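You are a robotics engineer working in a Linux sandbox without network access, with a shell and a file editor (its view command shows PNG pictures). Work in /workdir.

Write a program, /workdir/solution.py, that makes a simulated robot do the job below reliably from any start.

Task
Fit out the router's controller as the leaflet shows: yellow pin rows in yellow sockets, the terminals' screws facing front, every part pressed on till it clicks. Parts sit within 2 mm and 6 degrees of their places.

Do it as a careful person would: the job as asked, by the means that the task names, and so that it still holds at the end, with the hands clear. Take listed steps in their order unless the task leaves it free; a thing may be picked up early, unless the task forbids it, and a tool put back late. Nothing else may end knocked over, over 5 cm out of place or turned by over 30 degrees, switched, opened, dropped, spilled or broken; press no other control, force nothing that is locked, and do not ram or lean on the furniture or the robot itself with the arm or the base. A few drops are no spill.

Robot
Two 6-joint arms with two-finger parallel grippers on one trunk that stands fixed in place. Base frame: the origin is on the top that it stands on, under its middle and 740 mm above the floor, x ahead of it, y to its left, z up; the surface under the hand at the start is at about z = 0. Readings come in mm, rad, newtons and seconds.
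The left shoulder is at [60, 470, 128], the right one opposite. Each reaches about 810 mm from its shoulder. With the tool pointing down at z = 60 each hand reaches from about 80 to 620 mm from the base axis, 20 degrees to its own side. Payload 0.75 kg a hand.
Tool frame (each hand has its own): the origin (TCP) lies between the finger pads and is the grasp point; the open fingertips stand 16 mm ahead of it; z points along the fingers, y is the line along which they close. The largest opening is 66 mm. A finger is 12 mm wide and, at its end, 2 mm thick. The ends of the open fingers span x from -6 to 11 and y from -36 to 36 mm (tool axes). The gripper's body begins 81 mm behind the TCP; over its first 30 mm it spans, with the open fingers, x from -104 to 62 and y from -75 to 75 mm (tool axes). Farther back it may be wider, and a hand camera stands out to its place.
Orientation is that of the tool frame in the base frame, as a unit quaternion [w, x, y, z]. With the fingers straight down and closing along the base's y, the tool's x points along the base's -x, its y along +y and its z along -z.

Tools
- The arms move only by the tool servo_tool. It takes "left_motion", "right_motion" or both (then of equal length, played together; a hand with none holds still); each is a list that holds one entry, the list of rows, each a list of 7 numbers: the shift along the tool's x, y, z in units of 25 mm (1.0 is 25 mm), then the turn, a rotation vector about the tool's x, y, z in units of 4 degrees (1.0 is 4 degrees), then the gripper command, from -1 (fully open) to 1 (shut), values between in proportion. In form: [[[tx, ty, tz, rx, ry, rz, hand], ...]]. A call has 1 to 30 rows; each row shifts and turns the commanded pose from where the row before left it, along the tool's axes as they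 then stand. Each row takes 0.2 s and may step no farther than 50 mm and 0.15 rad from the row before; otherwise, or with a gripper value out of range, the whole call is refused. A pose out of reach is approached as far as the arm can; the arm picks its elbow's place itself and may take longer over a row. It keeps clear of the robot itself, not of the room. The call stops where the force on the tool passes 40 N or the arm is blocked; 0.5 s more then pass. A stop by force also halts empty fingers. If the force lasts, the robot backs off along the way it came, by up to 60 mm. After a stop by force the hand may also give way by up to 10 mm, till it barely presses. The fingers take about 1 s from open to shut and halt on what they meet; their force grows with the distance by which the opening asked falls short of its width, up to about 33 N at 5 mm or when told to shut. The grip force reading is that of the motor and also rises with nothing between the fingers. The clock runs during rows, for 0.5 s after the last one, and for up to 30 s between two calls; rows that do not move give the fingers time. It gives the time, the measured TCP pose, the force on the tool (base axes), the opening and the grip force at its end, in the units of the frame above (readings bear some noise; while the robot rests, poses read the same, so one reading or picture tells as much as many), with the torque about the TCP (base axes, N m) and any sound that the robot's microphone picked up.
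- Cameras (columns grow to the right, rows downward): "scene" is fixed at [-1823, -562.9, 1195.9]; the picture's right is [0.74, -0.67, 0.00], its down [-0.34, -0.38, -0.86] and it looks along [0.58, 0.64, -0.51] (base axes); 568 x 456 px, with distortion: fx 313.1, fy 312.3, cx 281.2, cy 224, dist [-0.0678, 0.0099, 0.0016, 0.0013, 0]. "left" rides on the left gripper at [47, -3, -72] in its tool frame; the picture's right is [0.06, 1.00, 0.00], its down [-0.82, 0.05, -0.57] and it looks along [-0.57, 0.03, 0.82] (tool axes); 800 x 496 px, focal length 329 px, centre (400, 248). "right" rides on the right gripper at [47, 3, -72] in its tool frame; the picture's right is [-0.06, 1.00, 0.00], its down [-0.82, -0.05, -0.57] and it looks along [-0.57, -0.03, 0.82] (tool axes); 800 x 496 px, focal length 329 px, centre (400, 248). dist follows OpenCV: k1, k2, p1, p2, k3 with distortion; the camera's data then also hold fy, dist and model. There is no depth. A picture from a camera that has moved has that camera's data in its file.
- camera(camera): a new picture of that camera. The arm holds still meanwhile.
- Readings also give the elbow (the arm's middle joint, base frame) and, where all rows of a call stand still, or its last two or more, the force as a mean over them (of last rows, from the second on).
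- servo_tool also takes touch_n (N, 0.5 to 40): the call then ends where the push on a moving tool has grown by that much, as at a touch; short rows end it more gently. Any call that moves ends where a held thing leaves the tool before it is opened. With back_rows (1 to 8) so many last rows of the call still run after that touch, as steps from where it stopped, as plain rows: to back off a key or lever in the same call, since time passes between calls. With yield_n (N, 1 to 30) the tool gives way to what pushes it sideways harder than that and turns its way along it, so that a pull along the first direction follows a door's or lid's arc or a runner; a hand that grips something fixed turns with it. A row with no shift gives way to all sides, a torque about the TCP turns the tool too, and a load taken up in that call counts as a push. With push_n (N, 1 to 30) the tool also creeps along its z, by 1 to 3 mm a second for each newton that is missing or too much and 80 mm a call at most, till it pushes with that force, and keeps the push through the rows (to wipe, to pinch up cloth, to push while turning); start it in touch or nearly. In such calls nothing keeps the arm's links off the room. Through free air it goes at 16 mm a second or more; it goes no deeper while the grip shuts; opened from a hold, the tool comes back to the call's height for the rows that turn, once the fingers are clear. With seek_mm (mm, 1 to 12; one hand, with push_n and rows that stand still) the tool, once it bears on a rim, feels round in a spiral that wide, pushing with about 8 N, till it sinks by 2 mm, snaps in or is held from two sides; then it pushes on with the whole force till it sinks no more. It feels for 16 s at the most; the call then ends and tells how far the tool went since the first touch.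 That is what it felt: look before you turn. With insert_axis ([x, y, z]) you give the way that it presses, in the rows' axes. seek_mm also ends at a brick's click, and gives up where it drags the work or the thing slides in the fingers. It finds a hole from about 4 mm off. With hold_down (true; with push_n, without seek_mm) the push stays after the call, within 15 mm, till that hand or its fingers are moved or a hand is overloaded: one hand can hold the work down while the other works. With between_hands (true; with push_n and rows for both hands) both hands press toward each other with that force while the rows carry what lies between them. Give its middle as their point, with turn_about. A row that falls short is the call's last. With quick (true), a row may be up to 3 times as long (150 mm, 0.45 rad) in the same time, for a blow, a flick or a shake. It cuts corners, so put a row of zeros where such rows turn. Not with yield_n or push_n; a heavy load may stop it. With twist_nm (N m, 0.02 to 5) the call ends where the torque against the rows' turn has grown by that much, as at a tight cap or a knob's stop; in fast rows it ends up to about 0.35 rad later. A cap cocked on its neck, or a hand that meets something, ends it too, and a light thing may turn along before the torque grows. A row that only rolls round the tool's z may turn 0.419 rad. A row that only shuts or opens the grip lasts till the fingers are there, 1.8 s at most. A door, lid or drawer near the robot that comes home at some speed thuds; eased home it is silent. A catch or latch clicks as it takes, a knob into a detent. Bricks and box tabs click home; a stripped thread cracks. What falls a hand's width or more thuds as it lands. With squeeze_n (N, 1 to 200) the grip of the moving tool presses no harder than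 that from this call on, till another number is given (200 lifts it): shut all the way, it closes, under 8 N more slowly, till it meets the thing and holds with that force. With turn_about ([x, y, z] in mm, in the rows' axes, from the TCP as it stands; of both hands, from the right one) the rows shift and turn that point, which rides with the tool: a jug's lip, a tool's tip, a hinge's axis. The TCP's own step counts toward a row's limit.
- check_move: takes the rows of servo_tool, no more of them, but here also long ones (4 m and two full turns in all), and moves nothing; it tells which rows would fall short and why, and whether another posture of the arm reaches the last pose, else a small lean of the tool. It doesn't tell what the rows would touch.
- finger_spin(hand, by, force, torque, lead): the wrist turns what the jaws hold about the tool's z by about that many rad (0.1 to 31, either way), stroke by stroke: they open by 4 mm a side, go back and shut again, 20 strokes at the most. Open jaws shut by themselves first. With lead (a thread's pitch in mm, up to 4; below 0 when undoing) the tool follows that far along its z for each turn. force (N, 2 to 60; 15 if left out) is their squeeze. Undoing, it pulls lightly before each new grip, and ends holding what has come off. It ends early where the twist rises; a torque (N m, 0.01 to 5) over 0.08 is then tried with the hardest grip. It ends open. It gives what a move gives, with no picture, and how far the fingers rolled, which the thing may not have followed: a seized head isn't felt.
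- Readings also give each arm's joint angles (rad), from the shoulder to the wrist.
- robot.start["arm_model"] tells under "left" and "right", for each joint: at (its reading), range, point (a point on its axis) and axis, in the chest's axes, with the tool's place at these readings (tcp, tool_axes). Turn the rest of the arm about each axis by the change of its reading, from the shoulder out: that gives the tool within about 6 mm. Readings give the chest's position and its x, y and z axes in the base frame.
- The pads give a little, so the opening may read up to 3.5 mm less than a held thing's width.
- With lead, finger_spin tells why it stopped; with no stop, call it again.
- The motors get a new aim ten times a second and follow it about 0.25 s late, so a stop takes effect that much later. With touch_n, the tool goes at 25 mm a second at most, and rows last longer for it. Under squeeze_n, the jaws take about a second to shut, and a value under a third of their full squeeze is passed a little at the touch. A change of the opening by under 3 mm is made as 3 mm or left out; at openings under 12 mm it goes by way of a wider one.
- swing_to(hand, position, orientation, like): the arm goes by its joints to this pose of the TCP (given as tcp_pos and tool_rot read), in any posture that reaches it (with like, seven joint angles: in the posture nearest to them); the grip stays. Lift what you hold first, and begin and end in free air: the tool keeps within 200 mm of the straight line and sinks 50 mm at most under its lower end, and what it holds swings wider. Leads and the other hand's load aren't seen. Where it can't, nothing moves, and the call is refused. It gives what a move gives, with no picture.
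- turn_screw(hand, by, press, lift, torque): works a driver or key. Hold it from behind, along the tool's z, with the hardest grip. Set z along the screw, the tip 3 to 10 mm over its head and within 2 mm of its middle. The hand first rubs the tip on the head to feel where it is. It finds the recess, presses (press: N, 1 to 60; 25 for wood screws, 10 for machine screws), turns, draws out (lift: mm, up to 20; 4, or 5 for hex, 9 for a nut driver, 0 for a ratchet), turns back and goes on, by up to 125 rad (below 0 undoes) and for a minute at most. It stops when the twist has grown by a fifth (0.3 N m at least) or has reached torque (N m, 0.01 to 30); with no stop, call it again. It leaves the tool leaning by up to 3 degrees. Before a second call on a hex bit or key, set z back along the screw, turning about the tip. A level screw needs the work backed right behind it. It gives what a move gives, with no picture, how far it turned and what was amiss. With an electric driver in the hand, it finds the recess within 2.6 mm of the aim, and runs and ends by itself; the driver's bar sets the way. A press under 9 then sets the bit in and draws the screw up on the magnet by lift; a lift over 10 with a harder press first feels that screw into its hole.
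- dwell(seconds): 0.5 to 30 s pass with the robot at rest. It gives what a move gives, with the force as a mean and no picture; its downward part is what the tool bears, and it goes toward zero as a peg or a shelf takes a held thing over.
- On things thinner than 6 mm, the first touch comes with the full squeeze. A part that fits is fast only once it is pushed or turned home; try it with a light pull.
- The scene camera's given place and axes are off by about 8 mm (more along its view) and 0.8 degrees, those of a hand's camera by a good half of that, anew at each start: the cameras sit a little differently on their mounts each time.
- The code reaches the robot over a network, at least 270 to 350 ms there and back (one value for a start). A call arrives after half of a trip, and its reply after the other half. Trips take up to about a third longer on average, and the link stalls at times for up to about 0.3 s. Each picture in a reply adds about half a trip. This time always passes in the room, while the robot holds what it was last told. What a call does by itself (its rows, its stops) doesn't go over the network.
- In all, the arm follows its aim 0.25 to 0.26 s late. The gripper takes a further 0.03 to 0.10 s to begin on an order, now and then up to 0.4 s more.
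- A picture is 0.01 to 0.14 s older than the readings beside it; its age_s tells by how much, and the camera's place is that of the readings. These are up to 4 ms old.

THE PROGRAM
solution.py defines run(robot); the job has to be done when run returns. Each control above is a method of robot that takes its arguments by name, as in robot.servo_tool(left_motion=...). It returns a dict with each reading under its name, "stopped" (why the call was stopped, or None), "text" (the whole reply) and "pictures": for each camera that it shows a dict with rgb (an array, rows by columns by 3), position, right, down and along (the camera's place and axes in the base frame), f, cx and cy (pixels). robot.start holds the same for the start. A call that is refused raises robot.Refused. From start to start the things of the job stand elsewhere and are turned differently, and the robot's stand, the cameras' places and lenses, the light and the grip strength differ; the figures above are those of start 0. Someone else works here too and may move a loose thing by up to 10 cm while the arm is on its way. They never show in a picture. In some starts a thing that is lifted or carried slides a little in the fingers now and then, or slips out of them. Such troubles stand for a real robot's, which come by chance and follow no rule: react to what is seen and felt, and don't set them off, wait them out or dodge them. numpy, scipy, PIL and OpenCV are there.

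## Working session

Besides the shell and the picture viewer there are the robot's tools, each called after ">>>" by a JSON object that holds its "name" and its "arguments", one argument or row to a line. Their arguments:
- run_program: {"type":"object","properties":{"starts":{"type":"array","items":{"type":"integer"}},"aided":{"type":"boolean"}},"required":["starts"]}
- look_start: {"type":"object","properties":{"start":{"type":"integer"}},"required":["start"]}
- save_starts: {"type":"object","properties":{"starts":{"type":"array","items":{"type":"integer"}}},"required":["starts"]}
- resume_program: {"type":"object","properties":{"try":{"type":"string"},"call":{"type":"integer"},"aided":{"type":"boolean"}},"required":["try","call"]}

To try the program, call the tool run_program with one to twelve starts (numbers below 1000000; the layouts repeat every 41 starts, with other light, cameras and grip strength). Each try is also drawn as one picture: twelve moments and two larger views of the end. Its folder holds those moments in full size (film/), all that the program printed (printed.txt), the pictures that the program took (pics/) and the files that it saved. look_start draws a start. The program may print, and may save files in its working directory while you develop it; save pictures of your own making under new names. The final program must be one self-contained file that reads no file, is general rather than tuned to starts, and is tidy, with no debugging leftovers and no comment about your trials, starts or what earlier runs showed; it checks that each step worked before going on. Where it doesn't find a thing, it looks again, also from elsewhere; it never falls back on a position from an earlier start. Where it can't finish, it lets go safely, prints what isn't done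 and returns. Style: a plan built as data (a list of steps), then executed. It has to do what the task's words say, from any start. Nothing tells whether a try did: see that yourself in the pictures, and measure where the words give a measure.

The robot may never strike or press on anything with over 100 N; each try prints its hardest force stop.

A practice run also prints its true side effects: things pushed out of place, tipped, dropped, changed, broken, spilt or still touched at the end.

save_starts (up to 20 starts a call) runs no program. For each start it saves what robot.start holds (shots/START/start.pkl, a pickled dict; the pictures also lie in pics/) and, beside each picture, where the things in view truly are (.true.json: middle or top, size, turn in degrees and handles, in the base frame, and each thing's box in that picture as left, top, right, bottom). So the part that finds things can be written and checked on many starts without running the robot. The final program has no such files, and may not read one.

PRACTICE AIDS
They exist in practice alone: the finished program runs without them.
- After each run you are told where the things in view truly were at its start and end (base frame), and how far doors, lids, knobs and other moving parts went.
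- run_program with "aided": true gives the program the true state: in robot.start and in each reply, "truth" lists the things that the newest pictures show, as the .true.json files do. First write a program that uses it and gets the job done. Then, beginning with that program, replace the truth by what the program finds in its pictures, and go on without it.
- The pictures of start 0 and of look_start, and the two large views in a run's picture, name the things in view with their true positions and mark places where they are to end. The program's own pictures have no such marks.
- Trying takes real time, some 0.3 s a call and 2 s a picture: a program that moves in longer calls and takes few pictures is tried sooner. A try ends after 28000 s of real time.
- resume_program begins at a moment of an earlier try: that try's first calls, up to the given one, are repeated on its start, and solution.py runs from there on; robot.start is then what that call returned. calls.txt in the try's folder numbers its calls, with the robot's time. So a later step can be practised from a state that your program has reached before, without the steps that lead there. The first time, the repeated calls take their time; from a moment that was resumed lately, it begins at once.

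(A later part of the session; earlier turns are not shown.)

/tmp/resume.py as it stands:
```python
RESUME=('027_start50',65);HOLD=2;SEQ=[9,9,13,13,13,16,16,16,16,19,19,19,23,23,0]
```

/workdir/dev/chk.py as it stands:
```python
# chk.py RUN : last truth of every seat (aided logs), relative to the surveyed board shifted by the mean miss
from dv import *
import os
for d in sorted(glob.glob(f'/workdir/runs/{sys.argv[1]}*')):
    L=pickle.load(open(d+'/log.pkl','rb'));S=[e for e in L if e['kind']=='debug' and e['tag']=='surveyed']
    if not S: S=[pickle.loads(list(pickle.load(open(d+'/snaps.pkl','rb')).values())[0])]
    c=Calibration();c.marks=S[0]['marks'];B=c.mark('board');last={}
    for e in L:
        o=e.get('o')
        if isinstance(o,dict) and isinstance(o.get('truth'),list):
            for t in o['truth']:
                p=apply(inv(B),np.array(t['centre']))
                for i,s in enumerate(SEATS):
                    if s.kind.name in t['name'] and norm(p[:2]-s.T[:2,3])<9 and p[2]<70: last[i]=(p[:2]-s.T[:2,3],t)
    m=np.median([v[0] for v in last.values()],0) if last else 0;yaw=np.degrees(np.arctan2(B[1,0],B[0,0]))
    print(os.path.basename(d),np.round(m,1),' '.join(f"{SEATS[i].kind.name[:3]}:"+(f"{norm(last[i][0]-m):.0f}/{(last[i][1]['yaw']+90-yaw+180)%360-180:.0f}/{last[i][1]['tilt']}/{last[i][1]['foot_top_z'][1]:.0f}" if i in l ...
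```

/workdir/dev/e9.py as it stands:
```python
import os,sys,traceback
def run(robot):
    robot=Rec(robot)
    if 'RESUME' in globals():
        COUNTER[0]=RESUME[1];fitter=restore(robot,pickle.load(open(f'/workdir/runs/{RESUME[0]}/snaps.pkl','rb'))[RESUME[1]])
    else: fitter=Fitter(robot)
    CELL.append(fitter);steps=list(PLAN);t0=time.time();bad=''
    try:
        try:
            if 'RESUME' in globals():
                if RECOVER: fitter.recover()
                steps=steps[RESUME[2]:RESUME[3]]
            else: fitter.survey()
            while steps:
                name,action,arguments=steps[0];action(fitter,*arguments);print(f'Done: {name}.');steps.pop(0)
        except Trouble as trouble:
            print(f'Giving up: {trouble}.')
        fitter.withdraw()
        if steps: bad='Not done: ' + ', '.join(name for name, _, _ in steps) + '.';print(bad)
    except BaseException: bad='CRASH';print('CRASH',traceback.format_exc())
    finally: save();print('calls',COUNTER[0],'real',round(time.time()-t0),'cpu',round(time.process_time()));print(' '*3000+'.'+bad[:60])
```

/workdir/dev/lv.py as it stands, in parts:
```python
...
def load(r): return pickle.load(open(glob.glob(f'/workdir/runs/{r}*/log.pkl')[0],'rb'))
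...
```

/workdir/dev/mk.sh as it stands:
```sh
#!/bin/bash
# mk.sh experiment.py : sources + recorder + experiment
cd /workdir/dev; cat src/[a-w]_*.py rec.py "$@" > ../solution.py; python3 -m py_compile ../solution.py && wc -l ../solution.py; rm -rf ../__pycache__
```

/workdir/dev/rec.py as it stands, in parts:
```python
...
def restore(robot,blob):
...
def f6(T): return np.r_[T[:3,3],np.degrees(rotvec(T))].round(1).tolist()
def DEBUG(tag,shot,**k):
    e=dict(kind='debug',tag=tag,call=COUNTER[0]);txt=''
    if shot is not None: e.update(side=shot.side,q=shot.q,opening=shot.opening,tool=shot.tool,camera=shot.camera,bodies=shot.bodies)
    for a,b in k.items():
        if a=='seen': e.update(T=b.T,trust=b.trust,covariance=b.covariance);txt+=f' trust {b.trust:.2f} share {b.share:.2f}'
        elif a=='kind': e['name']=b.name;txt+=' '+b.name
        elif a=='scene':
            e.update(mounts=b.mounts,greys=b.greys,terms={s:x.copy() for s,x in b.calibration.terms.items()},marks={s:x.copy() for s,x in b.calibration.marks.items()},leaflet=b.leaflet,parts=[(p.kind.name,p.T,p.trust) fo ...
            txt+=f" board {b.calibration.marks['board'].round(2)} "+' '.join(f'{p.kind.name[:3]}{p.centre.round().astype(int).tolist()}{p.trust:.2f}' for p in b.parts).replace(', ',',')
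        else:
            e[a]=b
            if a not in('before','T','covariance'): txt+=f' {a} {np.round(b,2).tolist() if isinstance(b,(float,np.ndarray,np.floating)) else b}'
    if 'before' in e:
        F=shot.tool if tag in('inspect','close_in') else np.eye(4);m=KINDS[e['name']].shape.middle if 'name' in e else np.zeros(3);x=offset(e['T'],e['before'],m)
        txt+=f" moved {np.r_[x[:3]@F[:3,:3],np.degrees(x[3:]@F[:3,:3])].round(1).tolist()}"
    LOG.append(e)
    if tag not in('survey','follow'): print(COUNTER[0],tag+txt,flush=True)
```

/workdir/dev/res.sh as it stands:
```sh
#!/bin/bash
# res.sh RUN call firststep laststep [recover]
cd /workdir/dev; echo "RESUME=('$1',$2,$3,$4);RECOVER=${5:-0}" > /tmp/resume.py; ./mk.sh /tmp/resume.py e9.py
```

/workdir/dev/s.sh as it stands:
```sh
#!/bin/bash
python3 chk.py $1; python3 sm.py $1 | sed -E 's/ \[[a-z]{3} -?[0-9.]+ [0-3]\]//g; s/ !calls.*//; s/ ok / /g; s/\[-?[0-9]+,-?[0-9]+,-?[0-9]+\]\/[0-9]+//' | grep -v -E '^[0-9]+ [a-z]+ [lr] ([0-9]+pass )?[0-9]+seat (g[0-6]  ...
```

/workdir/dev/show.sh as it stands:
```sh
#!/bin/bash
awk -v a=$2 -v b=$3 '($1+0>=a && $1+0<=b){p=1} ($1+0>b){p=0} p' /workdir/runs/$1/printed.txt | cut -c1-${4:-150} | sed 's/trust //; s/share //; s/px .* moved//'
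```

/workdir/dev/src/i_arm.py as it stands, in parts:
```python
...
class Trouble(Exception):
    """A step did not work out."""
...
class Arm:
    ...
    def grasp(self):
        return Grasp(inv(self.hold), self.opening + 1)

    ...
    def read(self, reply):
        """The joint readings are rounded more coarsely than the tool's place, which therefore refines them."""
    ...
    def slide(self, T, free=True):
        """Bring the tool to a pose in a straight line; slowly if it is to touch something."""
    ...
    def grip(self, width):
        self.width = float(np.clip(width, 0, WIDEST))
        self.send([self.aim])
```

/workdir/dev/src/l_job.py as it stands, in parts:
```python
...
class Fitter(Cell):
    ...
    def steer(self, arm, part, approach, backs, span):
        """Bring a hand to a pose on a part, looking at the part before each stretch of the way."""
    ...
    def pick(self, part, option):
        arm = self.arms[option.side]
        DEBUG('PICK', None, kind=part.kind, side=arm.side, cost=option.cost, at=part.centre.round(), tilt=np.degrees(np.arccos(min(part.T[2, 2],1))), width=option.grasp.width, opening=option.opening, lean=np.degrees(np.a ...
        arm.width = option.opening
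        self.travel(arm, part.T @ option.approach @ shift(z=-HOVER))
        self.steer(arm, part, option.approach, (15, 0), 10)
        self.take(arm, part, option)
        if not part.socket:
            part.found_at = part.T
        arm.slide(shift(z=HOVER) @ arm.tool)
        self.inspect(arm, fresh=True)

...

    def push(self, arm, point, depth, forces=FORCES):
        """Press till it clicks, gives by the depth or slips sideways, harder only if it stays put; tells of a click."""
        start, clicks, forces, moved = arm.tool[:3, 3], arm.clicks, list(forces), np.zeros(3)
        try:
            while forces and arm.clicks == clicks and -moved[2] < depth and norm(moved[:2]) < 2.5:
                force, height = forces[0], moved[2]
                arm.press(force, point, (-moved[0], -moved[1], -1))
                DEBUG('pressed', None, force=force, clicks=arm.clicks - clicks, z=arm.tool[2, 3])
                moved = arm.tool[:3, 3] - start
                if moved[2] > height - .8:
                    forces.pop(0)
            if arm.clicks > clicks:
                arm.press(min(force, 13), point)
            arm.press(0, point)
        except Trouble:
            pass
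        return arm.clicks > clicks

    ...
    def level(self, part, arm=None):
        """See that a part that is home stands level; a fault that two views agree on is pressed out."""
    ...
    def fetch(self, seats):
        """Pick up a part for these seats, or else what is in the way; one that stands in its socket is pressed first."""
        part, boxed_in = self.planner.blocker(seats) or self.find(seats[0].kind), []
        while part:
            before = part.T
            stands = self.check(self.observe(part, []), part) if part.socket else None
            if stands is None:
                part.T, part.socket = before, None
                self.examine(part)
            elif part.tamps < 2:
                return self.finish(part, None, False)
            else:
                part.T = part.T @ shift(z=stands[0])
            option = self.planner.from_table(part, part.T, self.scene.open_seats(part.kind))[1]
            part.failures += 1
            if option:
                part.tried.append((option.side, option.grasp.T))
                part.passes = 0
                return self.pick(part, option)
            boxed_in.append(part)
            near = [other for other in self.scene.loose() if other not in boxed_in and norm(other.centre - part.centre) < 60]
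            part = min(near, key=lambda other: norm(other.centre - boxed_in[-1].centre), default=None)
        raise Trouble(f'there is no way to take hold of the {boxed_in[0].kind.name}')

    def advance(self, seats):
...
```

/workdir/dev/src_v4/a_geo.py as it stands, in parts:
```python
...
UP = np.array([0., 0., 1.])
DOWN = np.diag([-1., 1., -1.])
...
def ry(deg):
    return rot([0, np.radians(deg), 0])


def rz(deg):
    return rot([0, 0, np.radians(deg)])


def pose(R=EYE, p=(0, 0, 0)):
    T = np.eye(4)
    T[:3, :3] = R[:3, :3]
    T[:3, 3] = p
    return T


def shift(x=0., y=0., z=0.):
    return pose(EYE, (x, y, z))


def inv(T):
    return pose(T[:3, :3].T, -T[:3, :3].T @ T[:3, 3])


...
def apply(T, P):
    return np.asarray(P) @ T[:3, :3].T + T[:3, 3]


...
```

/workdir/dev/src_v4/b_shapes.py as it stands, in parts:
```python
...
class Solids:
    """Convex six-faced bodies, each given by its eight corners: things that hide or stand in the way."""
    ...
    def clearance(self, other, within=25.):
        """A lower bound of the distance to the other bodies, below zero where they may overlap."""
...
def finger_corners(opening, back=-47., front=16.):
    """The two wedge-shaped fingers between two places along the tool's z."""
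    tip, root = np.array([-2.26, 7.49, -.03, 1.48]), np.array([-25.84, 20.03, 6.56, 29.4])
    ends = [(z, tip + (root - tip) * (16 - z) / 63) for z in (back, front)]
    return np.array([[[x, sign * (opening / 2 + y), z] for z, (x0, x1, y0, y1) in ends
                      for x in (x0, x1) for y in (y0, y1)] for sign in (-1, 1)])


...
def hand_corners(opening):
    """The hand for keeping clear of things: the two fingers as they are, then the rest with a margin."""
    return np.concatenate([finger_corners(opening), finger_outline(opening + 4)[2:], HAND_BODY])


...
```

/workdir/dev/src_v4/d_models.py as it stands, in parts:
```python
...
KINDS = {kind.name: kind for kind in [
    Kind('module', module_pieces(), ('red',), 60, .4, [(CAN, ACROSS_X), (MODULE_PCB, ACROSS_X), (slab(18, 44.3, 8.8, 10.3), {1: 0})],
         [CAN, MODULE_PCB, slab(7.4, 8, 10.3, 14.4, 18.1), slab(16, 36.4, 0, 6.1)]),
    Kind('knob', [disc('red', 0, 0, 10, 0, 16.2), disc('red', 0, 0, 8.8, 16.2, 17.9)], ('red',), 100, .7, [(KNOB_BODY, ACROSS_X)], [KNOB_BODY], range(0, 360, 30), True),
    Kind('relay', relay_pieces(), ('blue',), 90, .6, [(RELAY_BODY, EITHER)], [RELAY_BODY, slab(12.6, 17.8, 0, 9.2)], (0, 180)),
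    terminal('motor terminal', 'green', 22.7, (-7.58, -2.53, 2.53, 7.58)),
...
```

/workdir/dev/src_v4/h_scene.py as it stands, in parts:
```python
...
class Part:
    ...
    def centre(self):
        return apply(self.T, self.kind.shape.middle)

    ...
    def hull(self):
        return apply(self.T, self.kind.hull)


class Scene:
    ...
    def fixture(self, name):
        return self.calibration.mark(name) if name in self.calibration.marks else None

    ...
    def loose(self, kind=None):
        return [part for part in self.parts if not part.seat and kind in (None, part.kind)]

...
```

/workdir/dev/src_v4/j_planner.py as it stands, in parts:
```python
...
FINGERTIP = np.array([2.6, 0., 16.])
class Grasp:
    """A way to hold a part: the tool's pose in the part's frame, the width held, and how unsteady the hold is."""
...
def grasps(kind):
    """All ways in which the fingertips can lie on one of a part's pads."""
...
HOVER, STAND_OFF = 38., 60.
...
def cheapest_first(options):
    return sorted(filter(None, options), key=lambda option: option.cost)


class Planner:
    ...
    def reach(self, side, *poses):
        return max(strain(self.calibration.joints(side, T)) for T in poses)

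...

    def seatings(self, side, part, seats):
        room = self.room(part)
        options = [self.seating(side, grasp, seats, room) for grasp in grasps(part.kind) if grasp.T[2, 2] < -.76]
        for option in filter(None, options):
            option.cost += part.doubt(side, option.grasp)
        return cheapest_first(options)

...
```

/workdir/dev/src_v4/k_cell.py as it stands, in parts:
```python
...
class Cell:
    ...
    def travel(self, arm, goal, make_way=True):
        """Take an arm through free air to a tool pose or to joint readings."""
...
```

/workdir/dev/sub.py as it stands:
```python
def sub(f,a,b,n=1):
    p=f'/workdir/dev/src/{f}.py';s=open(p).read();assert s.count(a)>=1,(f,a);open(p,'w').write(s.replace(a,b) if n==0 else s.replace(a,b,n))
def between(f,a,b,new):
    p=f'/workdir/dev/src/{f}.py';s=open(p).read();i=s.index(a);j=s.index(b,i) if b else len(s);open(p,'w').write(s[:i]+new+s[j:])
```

```bash
cd /workdir/dev; export OMP_NUM_THREADS=1 OPENBLAS_NUM_THREADS=1; cat dv.py | head -30; cat > t81.py <<'EOF'
from dv import *
import pickle
exec(open('rec.py').read().replace('def DEBUG','def DEBUG2'))
run,call=sys.argv[1],int(sys.argv[2])
f=restore(None,pickle.load(open(f'/workdir/runs/{run}/snaps.pkl','rb'))[call]);sc=f.scene;P=f.planner
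for p in sc.parts: print(p.kind.name,p.centre.round(),round(p.trust,2),p.seat is not None,end='; ')
print();print(sc.fixture('board')[:3,3],sc.fixture('mat')[:3,3])
part=sc.loose(KINDS['fuse'])[0];print(f6(part.T))
room=P.room(part)
import collections
for slack in (0,2.4):
  for side in f.arms:
    why=collections.Counter()
    for g in grasps(part.kind):
        T=part.T@g.T
        if T[2,2]>-.76: why['steep']+=1;continue
        r=P.reach(side,T,T@shift(z=-HOVER),shift(z=HOVER)@T)
        if r==np.inf: why['reach']+=1;continue
        body=Solids(apply(T,hand_corners(g.width+8)[2:])).clearance(room,15)
        tips=Solids([apply(T,fi) for spare in (0,4.5) for fi in finger_corners(g.width+spare)]).clearance(room,2)
        why['body' if body<2-slack else 'tips' if tips<.2-slack else 'ok']+=1
        if slack: print(side,g.width,np.round(T[:3,2],2),np.round(T[:3,0],2),round(body,1),round(tips,1))
    print(slack,side,why)
EOF
python3 t81.py 029_start43 253 | cut -c1-900 | tail -50; grep -n "STAND\b" -B1 -A6 src/d_models.py src/b_shapes.py src/g_calibration.py| head -50
```

```text
import sys,pickle,glob,time
for f in sorted(glob.glob('/workdir/dev/src/[a-w]_*.py')): exec(compile(open(f).read(),f,'exec'))
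from lv import load,rgb,tile
np.set_printoptions(precision=2,suppress=True,linewidth=200)
def qR(q): return Rotation.from_quat([q[1],q[2],q[3],q[0]]).as_matrix()
def tcp(o,side): return pose(qR(o[side+'_tool_rot']),o[side+'_tcp_pos'])
def d6(T): return np.r_[T[:3,3],np.degrees(rotvec(T))]
def pic(e): return e['pic'] if 'pic' in e else list(e['o']['pictures'].values())[0]
def bgr(im,g=1): return (255*np.clip(im[:,:,::-1]/255,0,1)**g).astype(np.uint8)
NOB=Solids([])
def draw(im,items,camera,sc=4,pad=10,blockers=NOB,g=.8,txt='',crop=True):
    E=[visible_edges(sh,T,camera,blockers,clear=.4)[1] for sh,T in items];uv=np.concatenate(E)
    if crop:
        sh,T=items[0];p=project(apply(inv(camera)@T,sh.points));c=(p.min(0)+p.max(0))/2;r=np.ptp(p,axis=0).max()/2+pad if crop is True else crop
        if sc is None: sc=130/r
        x0,y0=c-r;n=int(2*r*sc);o=cv2.warpAffine(bgr(im,g),np.array([[sc,0,-x0*sc],[0,sc,-y0*sc]]),(n,n),flags=cv2.INTER_CUBIC)
    else: x0=y0=0;o=cv2.warpAffine(bgr(im,g),np.array([[sc,0,0.],[0,sc,0]]),(int(800*sc),int(496*sc)),flags=cv2.INTER_LINEAR)
    for u,v in (uv-[x0,y0])*sc: cv2.circle(o,(int(round(u)),int(round(v))),0 if sc<2.5 else 1,(255,255,0),-1)
    cv2.putText(o,txt,(3,14),0,.45,(0,255,255),1);return o
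def out(name,ims,cols): cv2.imwrite(f'/tmp/v/{name}.png',tile(ims,cols))
def session(run):
    "shots of a log, with mounts from the fingers"
    L=load(run);S=[];mounts={}
    for side in ('left','right'):
        P=[(i,e) for i,e in enumerate(L) if e['kind']=='camera' and e['side']==side]
        I=[rgb(e)[::-1,::-1] for i,e in P[:5]];g=table_grey(I);M=inv(tcp(P[0][1]['last'],side))@camera_pose(pic(P[0][1]))
        M=NOMINAL[side]
        im=cv2.GaussianBlur((np.max(I,0)*128./g).astype(np.float32),(0,0),.6);m,C,q=fit_fingers(im,M,P[0][1]['last'][side+'_opening']);mounts[side]=(m,C)
        for i,e in P:
            s=Shot(side,inverse(side,camera_pose(pic(e))@inv(M)),e['last'][side+'_opening'],rgb(e)[::-1,::-1]);s.develop(g);s.place(forward(side,s.q),m);s.i=i;s.e=e;s.grey=g;S.append(s)
right 19.1 [-0.01  0.04 -1.  ] [-0.36  0.93  0.05] -11.1 -2.1
right 19.1 [-0.01  0.04 -1.  ] [-0.36  0.93  0.05] -11.1 -0.9
right 19.1 [-0.01  0.04 -1.  ] [-0.36  0.93  0.05] -11.1 -3.4
right 19.1 [-0.01  0.04 -1.  ] [-0.36  0.93  0.05] -11.1 -2.1
right 19.1 [-0.01  0.04 -1.  ] [-0.36  0.93  0.05] -11.1 -0.9
right 19.1 [-0.01  0.04 -1.  ] [-0.36  0.93  0.05] -11.1 -3.4
right 19.1 [-0.01  0.04 -1.  ] [-0.36  0.93  0.05] -11.1 -2.4
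right 19.1 [-0.01  0.04 -1.  ] [-0.36  0.93  0.05] -11.1 -2.6
right 19.1 [-0.01  0.04 -1.  ] [-0.36  0.93  0.05] -11.1 -3.4
right 19.1 [-0.1   0.28 -0.95] [ 0.35 -0.89 -0.3 ] -13.7 -0.2
right 19.1 [-0.1   0.28 -0.95] [ 0.35 -0.89 -0.3 ] -12.6 -1.1
right 19.1 [-0.1   0.28 -0.95] [ 0.35 -0.89 -0.3 ] -14.7 -1.3
right 19.1 [-0.1   0.28 -0.95] [ 0.35 -0.89 -0.3 ] -15.5 -2.0
right 19.1 [-0.1   0.28 -0.95] [ 0.35 -0.89 -0.3 ] -14.4 -1.3
right 19.1 [-0.1   0.28 -0.95] [ 0.35 -0.89 -0.3 ] -16.6 -3.1
right 19.1 [-0.1   0.28 -0.95] [ 0.35 -0.89 -0.3 ] -17.9 -4.4
right 19.1 [-0.1   0.28 -0.95] [ 0.35 -0.89 -0.3 ] -16.8 -3.4
right 19.1 [-0.1   0.28 -0.95] [ 0.35 -0.89 -0.3 ] -18.9 -5.5
right 19.1 [-0.1   0.28 -0.95] [-0.35  0.89  0.3 ] -15.3 -0.2
right 19.1 [-0.1   0.28 -0.95] [-0.35  0.89  0.3 ] -16.3 -1.3
right 19.1 [-0.1   0.28 -0.95] [-0.35  0.89  0.3 ] -14.2 0.8
right 19.1 [-0.1   0.28 -0.95] [-0.35  0.89  0.3 ] -17.1 -2.0
right 19.1 [-0.1   0.28 -0.95] [-0.35  0.89  0.3 ] -18.1 -3.1
right 19.1 [-0.1   0.28 -0.95] [-0.35  0.89  0.3 ] -16.0 -1.0
right 19.1 [-0.1   0.28 -0.95] [-0.35  0.89  0.3 ] -19.4 -4.4
right 19.1 [-0.1   0.28 -0.95] [-0.35  0.89  0.3 ] -20.5 -5.5
right 19.1 [-0.1   0.28 -0.95] [-0.35  0.89  0.3 ] -18.4 -3.4
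right 19.1 [-0.19  0.5  -0.84] [ 0.31 -0.78 -0.54] -19.6 -0.3
right 19.1 [-0.19  0.5  -0.84] [ 0.31 -0.78 -0.54] -19.6 -2.2
right 19.1 [-0.19  0.5  -0.84] [ 0.31 -0.78 -0.54] -20.7 -1.9
right 19.1 [-0.19  0.5  -0.84] [ 0.31 -0.78 -0.54] -20.7 0.0
right 19.1 [-0.19  0.5  -0.84] [ 0.31 -0.78 -0.54] -20.7 -3.8
right 19.1 [-0.19  0.5  -0.84] [ 0.31 -0.78 -0.54] -22.2 -4.0
right 19.1 [-0.19  0.5  -0.84] [ 0.31 -0.78 -0.54] -22.2 -2.1
right 19.1 [-0.19  0.5  -0.84] [ 0.31 -0.78 -0.54] -22.2 -5.9
right 19.1 [-0.19  0.5  -0.84] [ 0.31 -0.78 -0.54] -24.0 -6.5
right 19.1 [-0.19  0.5  -0.84] [ 0.31 -0.78 -0.54] -24.0 -4.6
right 19.1 [-0.19  0.5  -0.84] [ 0.31 -0.78 -0.54] -24.0 -8.4
right 19.1 [-0.19  0.5  -0.84] [-0.31  0.78  0.54] -19.6 -0.3
right 19.1 [-0.19  0.5  -0.84] [-0.31  0.78  0.54] -19.6 -2.2
right 19.1 [-0.19  0.5  -0.84] [-0.31  0.78  0.54] -20.7 -1.9
right 19.1 [-0.19  0.5  -0.84] [-0.31  0.78  0.54] -20.7 -3.8
right 19.1 [-0.19  0.5  -0.84] [-0.31  0.78  0.54] -20.7 0.0
right 19.1 [-0.19  0.5  -0.84] [-0.31  0.78  0.54] -22.2 -4.0
right 19.1 [-0.19  0.5  -0.84] [-0.31  0.78  0.54] -22.2 -5.9
right 19.1 [-0.19  0.5  -0.84] [-0.31  0.78  0.54] -22.2 -2.1
right 19.1 [-0.19  0.5  -0.84] [-0.31  0.78  0.54] -24.0 -6.5
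right 19.1 [-0.19  0.5  -0.84] [-0.31  0.78  0.54] -24.0 -8.4
right 19.1 [-0.19  0.5  -0.84] [-0.31  0.78  0.54] -24.0 -4.6
2.4 right Counter({'steep': 1054, 'body': 76, 'reach': 22})
src/b_shapes.py-223-
src/b_shapes.py:224:STAND = stand_corners()
src/b_shapes.py-225-SURROUNDINGS = np.array([block((-400, 900), (-1200, 1200), (-50, 0)), block((660, 900), (-1200, 1200), (0, 900)),
src/b_shapes.py-226-                         block((170, 660), (-900, -490), (0, 55)), block((170, 660), (520, 900), (0, 55))])
```

View /workdir/runs/029_start43/pics/340_left.png

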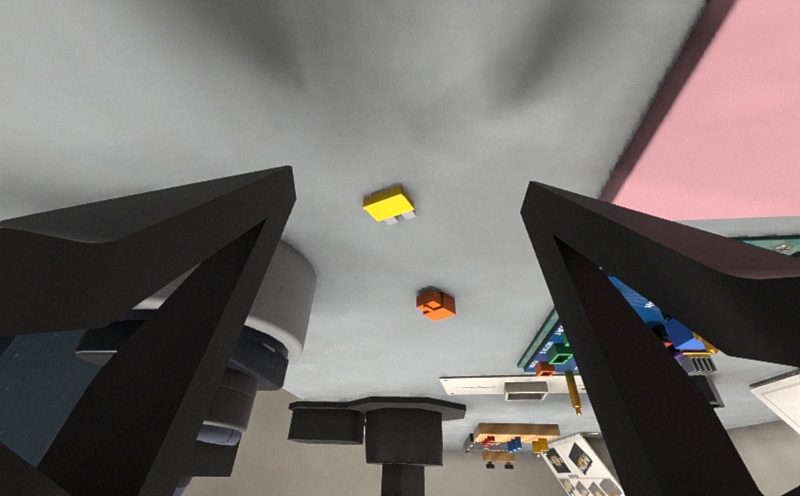

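```bash
cd /workdir/dev; export OMP_NUM_THREADS=1 OPENBLAS_NUM_THREADS=1; python3 t81.py 029_start43 253 > /tmp/o.txt; head -3 /tmp/o.txt | cut -c1-900; grep Counter /tmp/o.txt; grep '^left' /tmp/o.txt | sort -k1,1 -u | head; grep -c '^left' /tmp/o.txt;  grep '^left' /tmp/o.txt | awk '{print $(NF-1), $0}' | sort -n -r | head -8; sed -n 175,226p src/b_shapes.py; grep -n "fuse" src/d_models.py
```

```text
driver [ 294. -147.   23.] 0.67 True; driver [ 294. -101.   23.] 0.91 True; module [255. -93.  20.] 0.86 True; motor terminal [253. 193.  24.] 0.95 False; power terminal [113. -42.   6.] 0.93 False; motor terminal [298. 105.  22.] 0.75 False; fuse [96. 47.  2.] 0.0 False; driver [295. -55.  23.] 0.92 True; relay [256. -35.  24.] 0.85 True; motor terminal [227. 137.  22.] 0.67 False; knob [ 431. -370.   13.] 0.93 False; fan [ 389. -265.   14.] 0.97 False; cover [ 216. -286.    6.] 0.98 False; 
[ 260.36 -100.57    0.  ] [269.9  134.71   0.  ]
[99.5, 37.9, 1.3, -82.5, 56.0, 86.0]
0 left Counter({'steep': 1054, 'body': 98})
0 right Counter({'steep': 1054, 'body': 76, 'reach': 22})
2.4 left Counter({'steep': 1054, 'body': 98})
2.4 right Counter({'steep': 1054, 'body': 76, 'reach': 22})
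left 19.1 [ 0.17 -0.43 -0.89] [ 0.32 -0.83  0.46] -7.1 -3.7
98
-7.1 left 19.1 [ 0.17 -0.43 -0.89] [-0.32  0.83 -0.46] -7.1 -3.7
-7.1 left 19.1 [ 0.17 -0.43 -0.89] [ 0.32 -0.83  0.46] -7.1 -3.7
-7.1 left 19.1 [ 0.17 -0.43 -0.89] [ 0.32 -0.83  0.46] -7.1 -3.0
-8.1 left 19.1 [ 0.17 -0.43 -0.89] [-0.32  0.83 -0.46] -8.1 -3.7
-8.1 left 19.1 [ 0.17 -0.43 -0.89] [ 0.32 -0.83  0.46] -8.1 -3.7
-8.1 left 19.1 [ 0.17 -0.43 -0.89] [ 0.32 -0.83  0.46] -8.1 -3.7
-8.1 left 19.1 [ 0.17 -0.43 -0.89] [ 0.32 -0.83  0.46] -8.1 -3.7
-8.6 left 19.1 [ 0.17 -0.43 -0.89] [-0.32  0.83 -0.46] -8.6 -3.7
        """Points on the edges that face the eye, their directions and the pieces they belong to."""
        facing = (np.einsum('nkj,nj->nk', self.sides, eye - self.samples) > 0).any(1)
        points, tangents, owners = [self.samples[facing]], [self.tangent[facing]], [self.owner[facing]]
        for i in np.flatnonzero(self.round):
            to, half = eye - self.centre[i], self.half[i]
            rise = self.spread(half[2])[:, None] * half[2] * UP
            for sign in (-1, 1):
                a = np.arctan2(to[1], to[0]) + sign * np.arccos(min(half[0] / max(norm(to[:2]), 1e-6), 1))
                points.append(self.centre[i] + half * [np.cos(a), np.sin(a), 0] + rise)
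                tangents.append(np.tile(UP, (len(rise), 1)))
                owners.append(np.full(len(rise), i))
        return np.concatenate(points), np.concatenate(tangents), np.concatenate(owners)


# ---------------------------------------------------------------- the robot's own bodies

def finger_corners(opening, back=-47., front=16.):
    """The two wedge-shaped fingers between two places along the tool's z."""
    tip, root = np.array([-2.26, 7.49, -.03, 1.48]), np.array([-25.84, 20.03, 6.56, 29.4])
    ends = [(z, tip + (root - tip) * (16 - z) / 63) for z in (back, front)]
    return np.array([[[x, sign * (opening / 2 + y), z] for z, (x0, x1, y0, y1) in ends
                      for x in (x0, x1) for y in (y0, y1)] for sign in (-1, 1)])


def finger_outline(opening):
    knuckles = [[-2.5, side * (opening / 2 + 17), -54] + CORNERS * [24.5, 12, 14.5] for side in (-1, 1)]
    return np.concatenate([finger_corners(opening), knuckles])


HAND_BODY = np.array([block((-36, 36), (-78, 78), (-115, -58)), block((30, 69), (-19, 19), (-95, -53)),
                      block((-112, -30), (-32, 32), (-150, -73)), block((-44, 44), (-44, 44), (-240, -110))])


@functools.lru_cache(None)
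def hand_corners(opening):
    """The hand for keeping clear of things: the two fingers as they are, then the rest with a margin."""
    return np.concatenate([finger_corners(opening), finger_outline(opening + 4)[2:], HAND_BODY])


def stand_corners():
    """The mast and the two arms' feet."""
    parts = [block((-53, 53), (-53, 53), (0, 75)), block((-30, 30), (-30, 30), (0, 900))]
    for x, y, _ in SHOULDER.values():
        parts += [block((x - 102, x + 102), (y - 48, y + 48), (0, 24)), block((x - 48, x + 48), (y - 102, y + 102), (0, 24)),
                  block((x - 55, x + 55), (y - 55, y + 55), (0, 170))]
        parts += [apply(pose(rz(a), (x, y, 0)), block((-104, 104), (-42, 42), (0, 24))) for a in (45, -45)]
    return np.array(parts)


STAND = stand_corners()
SURROUNDINGS = np.array([block((-400, 900), (-1200, 1200), (-50, 0)), block((660, 900), (-1200, 1200), (0, 900)),
                         block((170, 660), (-900, -490), (0, 55)), block((170, 660), (520, 900), (0, 55))])
54:def fuse_pieces():
114:    Kind('fuse', fuse_pieces(), ('yellow',), 90, .6, [(FUSE_BODY, EITHER)], [FUSE_BODY, slab(1, 14.5, 0, 6.6)], (0, 180)),
136:         Seat('module', -5, 8, 12, 6.5), Seat('relay', -5, 66, 12, 6.5), Seat('fuse', -5, -41, 11.5, 7),
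```

```bash
cd /workdir/dev; export OMP_NUM_THREADS=1 OPENBLAS_NUM_THREADS=1; grep -h surveyed ../runs/*start2/printed.txt ../runs/*start43/printed.txt | grep -o 'fus[^ ]*' | head; echo; grep -h "PICK fuse" ../runs/02[0-9]*/printed.txt | grep -o 'at \[[^]]*\]' | tr '\n' ' '; echo; sed -n 54,60p src/d_models.py; sed -n 84,138p src/d_models.py
```

```text
fus[96,49,2]0.92
fus[98,49,4]0.87
fus[96,48,2]0.92

at [305.0, 300.0, 2.0] at [148.0, -3.0, 2.0] at [161.0, 103.0, 3.0] at [211.0, 58.0, 11.0] at [397.0, -187.0, 4.0] at [184.0, 167.0, 0.0] at [181.0, 33.0, 4.0] at [439.0, 276.0, 3.0] at [173.0, 70.0, 4.0] at [304.0, -207.0, 2.0] at [108.0, 134.0, 1.0] at [337.0, -5.0, 0.0] at [132.0, 231.0, 2.0] at [408.0, -43.0, 2.0] at [294.0, -14.0, 13.0] at [94.0, 150.0, -1.0] at [296.0, -94.0, 13.0] at [175.0, 25.0, 1.0] at [301.0, -99.0, 14.0] at [246.0, 250.0, 2.0] at [293.0, -14.0, 13.0] at [180.0, 29.0, 0.0] at [477.0, 345.0, -1.0] at [442.0, -52.0, 3.0] at [407.0, 76.0, 3.0] at [377.0, 134.0, 11.0] at [297.0, 275.0, 0.0] at [329.0, -60.0, 1.0] at [322.0, 355.0, 2.0] at [315.0, -279.0, 1.0] at [247.0, 250.0, 2.0] at [305.0, -209.0, 2.0] at [409.0, -42.0, 2.0] at [304.0, 299.0, 1.0] at [395.0, -187.0, 3.0] at [185.0, 167.0, 1.0] at [182.0, 30.0, 3.0] at [181.0, 31.0, 5.0] at [439.0, 277.0, 2.0] at [173.0, 72.0, 1.0] 
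def fuse_pieces():
    return ([box('yellow', 0, 0, 4, 19, 6.6, 16.85), box('yellow', 0, 0, 5.1, 19.1, 16.85, 19)]
            + [box('metal', 0, side * 4.6, .5, 5.3, 0, 6.6) for side in (-1, 1)])


def terminal_pieces(colour, length, screws):
    pieces = [box(colour, 0, 0, 11.85, length, 8.25, 21.85), box(colour, 0, 0, 7.6, length - 2.85, 0, 8.25),
        self.name, self.colours, self.area, self.vivid, self.stands = name, colours, area, vivid, stands
        self.shape = Shape(pieces, max(1.2, np.max([piece[5:] for piece in pieces]) / 33))
        self.pads = [(axis, block(*extents), cost) for extents, costs in pads for axis, cost in costs.items()]
        self.hull = np.array([block(*extents) for extents in hull])
        self.twins = [pose(rz(a)) for a in twins]
        self.foot = self.hull[self.hull[..., 2] < .1]


def slab(length, width, bottom, top, y=0.):
    return (-length / 2, length / 2), (y - width / 2, y + width / 2), (bottom, top)


def terminal(name, colour, length, screws):
    body = slab(12, length, 8.2, 22)
    return Kind(name, terminal_pieces(colour, length, screws), (colour,), 70, .7, [(body, EITHER)],
                [body, slab(10.8, length - 2.85, 0, 8.2)])


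EITHER, ACROSS_X = {0: 0, 1: 0}, {0: 0}
HEATSINK, DRIVER_PCB = slab(14.2, 11.1, 10.2, 22), slab(20.3, 15.3, 6.1, 10.2)
CAN, MODULE_PCB = slab(13.1, 23.2, 10.3, 16, -4.4), slab(18, 44.3, 6.1, 10.3)
RELAY_BODY, FUSE_BODY, COLLAR = slab(15.6, 19.7, 9.2, 24), slab(5.1, 19.1, 6.6, 19), slab(46.6, 46.6, 3, 15)
FAN_BODY, KNOB_BODY = slab(40, 40, 0, 28), slab(20, 20, 0, 18)
KINDS = {kind.name: kind for kind in [
    Kind('module', module_pieces(), ('red',), 60, .4, [(CAN, ACROSS_X), (MODULE_PCB, ACROSS_X), (slab(18, 44.3, 8.8, 10.3), {1: 0})],
         [CAN, MODULE_PCB, slab(7.4, 8, 10.3, 14.4, 18.1), slab(16, 36.4, 0, 6.1)]),
    Kind('knob', [disc('red', 0, 0, 10, 0, 16.2), disc('red', 0, 0, 8.8, 16.2, 17.9)], ('red',), 100, .7, [(KNOB_BODY, ACROSS_X)], [KNOB_BODY], range(0, 360, 30), True),
    Kind('relay', relay_pieces(), ('blue',), 90, .6, [(RELAY_BODY, EITHER)], [RELAY_BODY, slab(12.6, 17.8, 0, 9.2)], (0, 180)),
    terminal('motor terminal', 'green', 22.7, (-7.58, -2.53, 2.53, 7.58)),
    terminal('power terminal', 'orange', 16.9, (-3.53, 3.53)),
    Kind('fuse', fuse_pieces(), ('yellow',), 90, .6, [(FUSE_BODY, EITHER)], [FUSE_BODY, slab(1, 14.5, 0, 6.6)], (0, 180)),
    Kind('driver', driver_pieces(), ('purple', 'yellow', 'gold'), 25, .3, [(HEATSINK, {0: 1.2, 1: 0}), (DRIVER_PCB, EITHER)],
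         [HEATSINK, DRIVER_PCB, slab(18.6, 13.5, 0, 6.1)]),
    Kind('fan', [box('black', 0, 0, 39.7, 39.7, 0, 27.7), disc('cream', 0, 0, 7.7, 27.6, 27.8)], ('black',), 500, .4,
         [(FAN_BODY, EITHER)], [FAN_BODY], (0, 90, 180, 270), True),
    Kind('cover', cover_pieces(), ('cream',), 3000, .45, [(COLLAR, EITHER)], [COLLAR, slab(88, 196, 0, 3)], stands=True),
]}

BOARD = Shape(board_pieces(), 2.)
MAT = Shape([box('mat', 0, 0, 170, 190, 0, 10), box('black', 0, -63, 7, 22, 10, 17)], 4.)
SHEET = Shape([box('cream', 0, 0, 1, 420, 0, 297)], 8.)
SHEET_LEAN = pose(ry(27))


class Seat:
    """Where a part's origin is on the board when it is pressed home, and how far above that it first touches."""

    def __init__(self, kind, x, y, z, entry):
        self.kind, self.T, self.entry = KINDS[kind], shift(x, y, z), entry


SEATS = [*(Seat('driver', 34, y, 12, 6.5) for y in (46, 0, -46)),
         Seat('module', -5, 8, 12, 6.5), Seat('relay', -5, 66, 12, 6.5), Seat('fuse', -5, -41, 11.5, 7),
         *(Seat('motor terminal', -50, y, 10.7, 8.2) for y in (68, 24, -20)), Seat('power terminal', -50, -66, 10.7, 8.2),
         Seat('cover', 16, 0, 41.2, 6), Seat('fan', 16, 0, 44.2, 12), Seat('knob', -5, -74, 46, 12)]
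```

View /workdir/runs/029_start43/film.png

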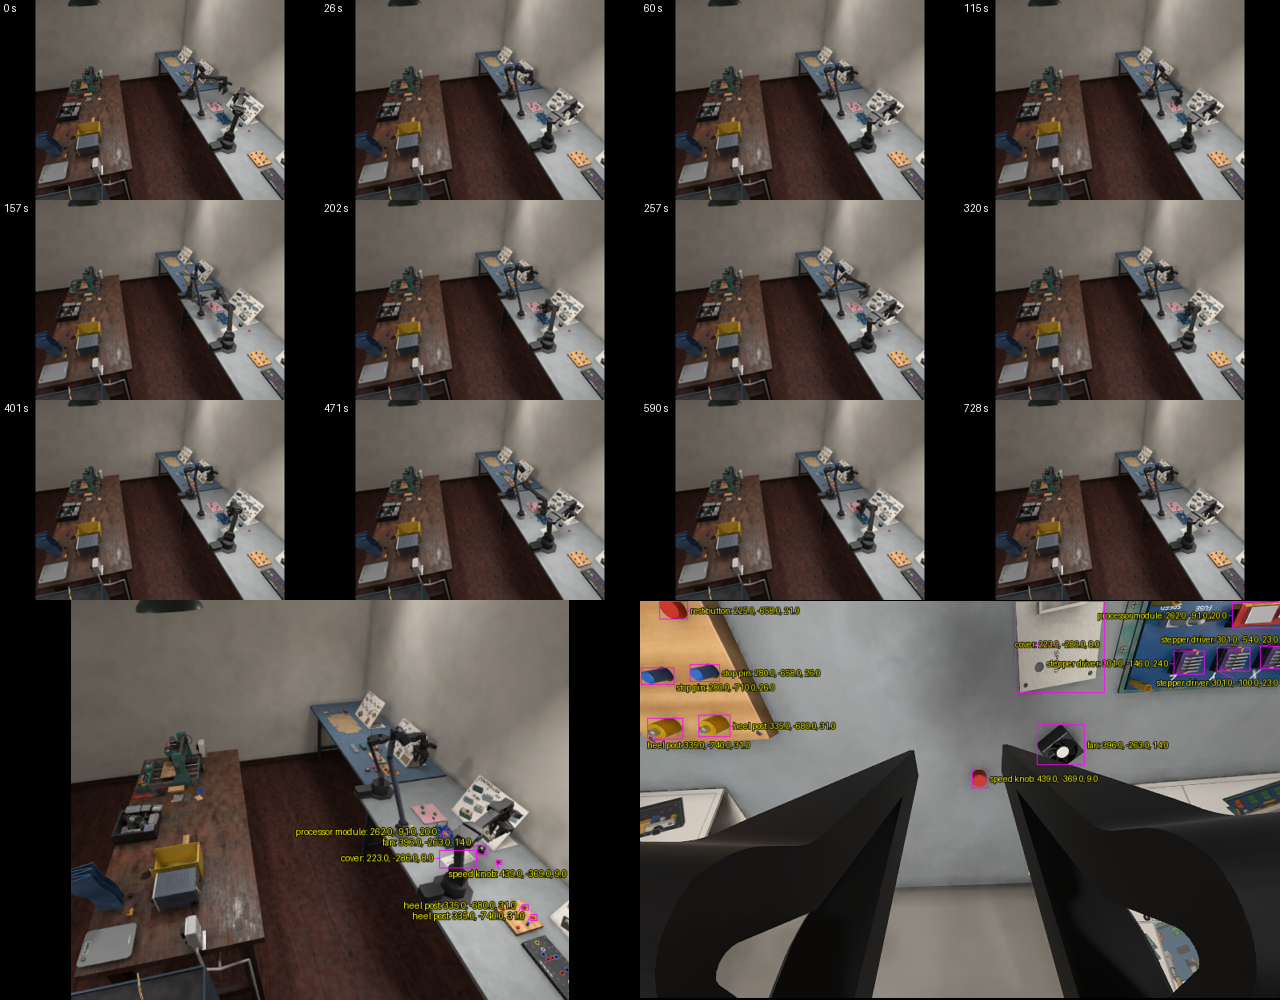

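```bash
cd /workdir/dev; export OMP_NUM_THREADS=1 OPENBLAS_NUM_THREADS=1; cat > ed_tmp.py <<'EOF'
from sub import *
sub('j_planner','''    def seatings(self''','''    def dragging(self, part):
        """How to drag a part to where it can be gripped: an option with the fingertips on its top, and the way."""
        room, ways = self.room(part), []
        for angle, length in itertools.product(range(0, 360, 45), (25, 50)):
            way = rz(angle) @ [length, 0, 0]
            if Solids(np.concatenate([part.hull + t * way + 3 * UP for t in (.25, .5, .75, 1)])).clearance(room) > 0:
                picks = cheapest_first(pick for side in self.arms for pick in self.picks(side, part, shift(*way) @ part.T, 0))
                ways += [(pick.cost, way) for pick in picks[:1]]
        top = np.r_[part.centre[:2], part.hull[..., 2].max()]
        tips = [Grasp(inv(part.T) @ pose(rz(a) @ ry(tilt) @ DOWN, top) @ shift(*-FINGERTIP), 0)
                for a in range(0, 360, 30) for tilt in (0, -20, 20)]
        options = cheapest_first(self.option(side, part.T, grasp, room) for side in self.arms for grasp in tips)
        for (_, way), option in itertools.product(sorted(ways, key=lambda way: way[0]), options):
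            if all(self.option(option.side, shift(*t * way) @ part.T, option.grasp, room) for t in (.5, 1)):
                return option, way
        raise Trouble(f'there is no way to take hold of the {part.kind.name}')

    def seatings(self''')
sub('l_job','''        raise Trouble(f'there is no way to take hold of the {boxed_in[0].kind.name}')
''','''        return self.drag(boxed_in[0])
''')
sub('l_job','''    def push(self''','''    def touch(self, part, option, depth):
        """Set the fingertips on a part's top, aiming so much deeper; gives the arm."""
        arm = self.arms[option.side]
        arm.width = option.grasp.width
        self.travel(arm, part.T @ option.approach @ shift(z=-HOVER))
        self.steer(arm, part, option.approach, (15, 6), 6)
        arm.slide(shift(z=-depth) @ part.T @ option.approach, free=False)
        return arm

    def let_off(self, arm):
        arm.slide(arm.tool @ shift(z=-HOVER))
        arm.grip(arm.width + 20)

    def drag(self, part):
        """Draw a part that can't be gripped where it lies into the open."""
        option, way = self.planner.dragging(part)
        DEBUG('DRAG', None, kind=part.kind, side=option.side, cost=option.cost, way=way)
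        arm = self.touch(part, option, 3)
        part.T = shift(*way) @ part.T
        arm.slide(shift(z=-3) @ part.T @ option.approach, free=False)
        self.let_off(arm)

    def push(self''')
between('l_job','''        arm = self.arms[option.side]
        DEBUG('TAMP\'''','    def level(self','''        DEBUG('TAMP', None, kind=part.kind, side=option.side, cost=option.cost, spot=spot)
        clicks = self.arms[option.side].clicks
        arm = self.touch(part, option, 2)
        if arm.clicks == clicks:
            self.push(arm, apply(arm.tool, FINGERTIP), slope @ spot or 8)
        self.let_off(arm)
        return arm, arm.clicks > clicks

''')
EOF
python3 ed_tmp.py; cat > t82.py <<'EOF'
from dv import *
import pickle
exec(open('rec.py').read().replace('def DEBUG','def DEBUG2'))
run,call=sys.argv[1],int(sys.argv[2])
f=restore(None,pickle.load(open(f'/workdir/runs/{run}/snaps.pkl','rb'))[call]);sc=f.scene;P=f.planner
part=sc.loose(KINDS['fuse'])[0];t=time.time();o,w=P.dragging(part);print(time.time()-t,o.side,o.cost,w,f6(part.T@o.approach))
EOF
python3 t82.py 029_start43 253; grep -n -E "^(24[5-9]|25[0-3])[ :]" ../runs/029_start43/calls.txt | cut -c1-100; head -3 ../runs/029_start43/calls.txt | cut -c1-100
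```

```text
4.844268560409546 left 1.4854028317647427 [50.  0.  0.] [104.0, 46.7, 18.9, 0.0, -160.0, 0.0]
245:245 600.1 s servo_tool
246:246 601.3 s servo_tool
247:247 604.1 s servo_tool
248:248 604.5 s camera
249:249 609.4 s servo_tool
250:250 614.2 s servo_tool
251:251 614.6 s camera
252:252 618.9 s servo_tool
253:253 619.2 s camera
1 0.9 s swing_to
2 4.2 s servo_tool
3 5.3 s swing_to
```

```bash
cd /workdir/dev; ./res.sh 029_start43 248 3 10
```

```text
2305 ../solution.py
```

>>> {"name": "resume_program", "arguments": {
  "try": "029_start43",
  "call": 248,
  "aided": true
}}

```text
start 43: the program ran to its end; ended at 1788 s after 470 calls; force stops 0; side effects: none; picture: runs/030_start43/film.png
truly, at the start (base frame, mm): stepper driver middle [303.0, 145.0, 17.0], turned 0.0 degrees; stepper driver middle [375.0, 198.0, 7.0], turned 176.0 degrees; stepper driver middle [395.0, 157.0, 11.0], turned -150.0 degrees; motor terminal middle [303.0, 105.0, 21.0], turned -83.0 degrees; motor terminal middle [257.0, 193.0, 21.0], turned -65.0 degrees; motor terminal middle [231.0, 137.0, 21.0], turned -60.0 degrees; cover middle [223.0, -286.0, 8.0], turned 7.0 degrees; fan middle [396.0, -263.0, 14.0], turned 132.0 degrees; speed knob middle [439.0, -369.0, 9.0], turned 159.0 degrees; controller leaflet middle [560.0, -71.0, 133.0], turned -88.0 degrees
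truly, at the end (base frame, mm): stepper driver middle [301.0, -146.0, 24.0], turned -88.0 degrees; processor module middle [262.0, -91.0, 20.0], turned -90.0 degrees; relay middle [262.0, -34.0, 24.0], turned -89.0 degrees; motor terminal middle [217.0, -76.0, 22.0], turned -90.0 degrees; motor terminal middle [217.0, -32.0, 22.0], turned -90.0 degrees; motor terminal middle [217.0, -120.0, 22.0], turned -90.0 degrees; power terminal middle [217.0, -166.0, 22.0], turned -90.0 degrees; cover middle [283.0, -100.0, 50.0], turned -90.0 degrees; fan middle [283.0, -100.0, 59.0], turned -179.0 degrees; speed knob middle [262.0, -174.0, 55.0], turned 159.0 degrees; stop pin middle [280.0, -658.0, 26.0], turned -90.0 degrees; rest button middle [225.0, -658.0, 21.0], turned -90.0 degrees; heel post middle [335.0, -680.0, 31.0], turned -90.0 degrees; stop pin middle [280.0, -710.0, 26.0], turned -90.0 degrees; heel post middle [335.0, -740.0, 31.0], turned -90.0 degrees
                                                                                                                                                                                                                                                                                                                                                                                                                                                                                                                                                                                                                                                                                                                                                                                                                                                                                                                                                                                                                                                                                                                                                                                                                                                                                                                                                                                                                                                                           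                                                                                                                                                                                                                                                                                                                                                                                                                                                                                                                                                                                                                                                                                                                                                                                                                                                                                                                                                                                                                                                                                                                       .
```

```bash
cd /workdir/dev; export OMP_NUM_THREADS=1 OPENBLAS_NUM_THREADS=1; ./s.sh 030; ./show.sh 030_start43 249 285; cat tr.py
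```

```text
030_start43 [6.6 0.6] dri:0/1/0/34 dri:0/1/0/34 dri:0/2/1/35 mod:1/0/2/29 rel:0/1/1/36 fus:1/1/1/31 mot:1/0/0/33 mot:0/0/0/33 mot:0/0/0/33 pow:1/0/0/33 cov:0/0/0/57 fan:0/-89/1/74 kno:0/-111/0/64
!fuse is not where it was. ? !fuse is not where it was. ? ? ? !fuse is not where it was. ? ? !fuse is not where it was. ? !fuse is not where it was. ? ? ? ? !fuse is not where it was. ? ? ? ? ? ? !there is no way to take hold of fuse. !fuse is not where it was. ? !there is no way to take hold of fuse. !there is no way to take hold of fuse. !there is no way to take hold of fuse. !there is no way to take hold of fuse. !there is no way to take hold of fuse. !fuse is not where it was. ?;
251 examine fuse 0.93 1.00 moved [-0.4, -1.7, -0.9, 1.1, 1.6, -1.7]
251 DRAG fuse side left cost 1.53 way [50.0, 0.0, 0.0]
254 close_in fuse 0.93 0.94 moved [-1.8, 2.1, -1.7, 0.6, -0.1, -0.7]
256 close_in fuse 0.79 0.64 moved [0.2, -0.2, -0.5, 0.1, 0.1, 0.1]
263 examine fuse 0.00 1.00 moved [-1.9, 20.4, 10.1, -27.8, 78.1, -44.9]
Backing off: the fuse is not where it was.
265 search board [ 2.6036e+02 -1.0057e+02 -1.0000e-02] dri[294,-147,23]0.67 dri[294,-101,23]0.91 mod[255,-93,20]0.86 mot[253,193,24]0.95 pow[113,-42,6
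267 examine fuse 0.94 1.00 moved [-0.7, -0.5, 0.5, -71.9, 164.5, 6.8]
267 DRAG fuse side left cost 1.49 way [50.0, 0.0, 0.0]
270 close_in fuse 0.94 0.93 moved [-1.5, 1.6, -1.6, 0.3, -0.1, 0.1]
272 close_in fuse 0.84 0.72 moved [0.3, -0.0, -0.3, 0.0, 0.1, 0.1]
279 examine fuse 0.00 1.00 moved [0.7, 24.6, 9.5, 13.6, -88.5, 13.3]
Backing off: the fuse is not where it was.
281 search board [ 2.6036e+02 -1.0057e+02 -1.0000e-02] dri[294,-147,23]0.67 dri[294,-101,23]0.91 mod[255,-93,20]0.86 mot[253,193,24]0.95 pow[113,-42,6
284 search board [ 2.6036e+02 -1.0057e+02 -1.0000e-02] dri[294,-147,23]0.67 dri[294,-101,23]0.91 mod[255,-93,20]0.86 mot[253,193,24]0.95 pow[113,-42,6
# tr.py run name from to : truth and forces
from dv import *
L=load(sys.argv[1]);name=sys.argv[2];a,b=map(int,sys.argv[3:5]);last=None
for e in L:
    if 'call' in e and isinstance(e.get('o'),dict) and a<=e['call']<=b:
        o=e['o']
        if e['kind']=='camera':
            t=[(t['centre'],t['yaw'],t['tilt']) for t in o.get('truth',[]) if name in t['name']] if isinstance(o.get('truth'),list) else o.get('truth');print(e['call'],'truth',str(t).replace('.0','').replace(' ',''))
        elif e['kind']=='servo_tool':
            s='left' if 'left_motion' in e['args'] else 'right';print(e['call'],s[0],len(e['args'][s+'_motion'][0]),o[s+'_tcp_pos'],'F',o[s+'_force'],'op',o[s+'_opening'],o[s+'_grip_force'],o.get('heard',''),(o['stopped'] or '')[:90])
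```

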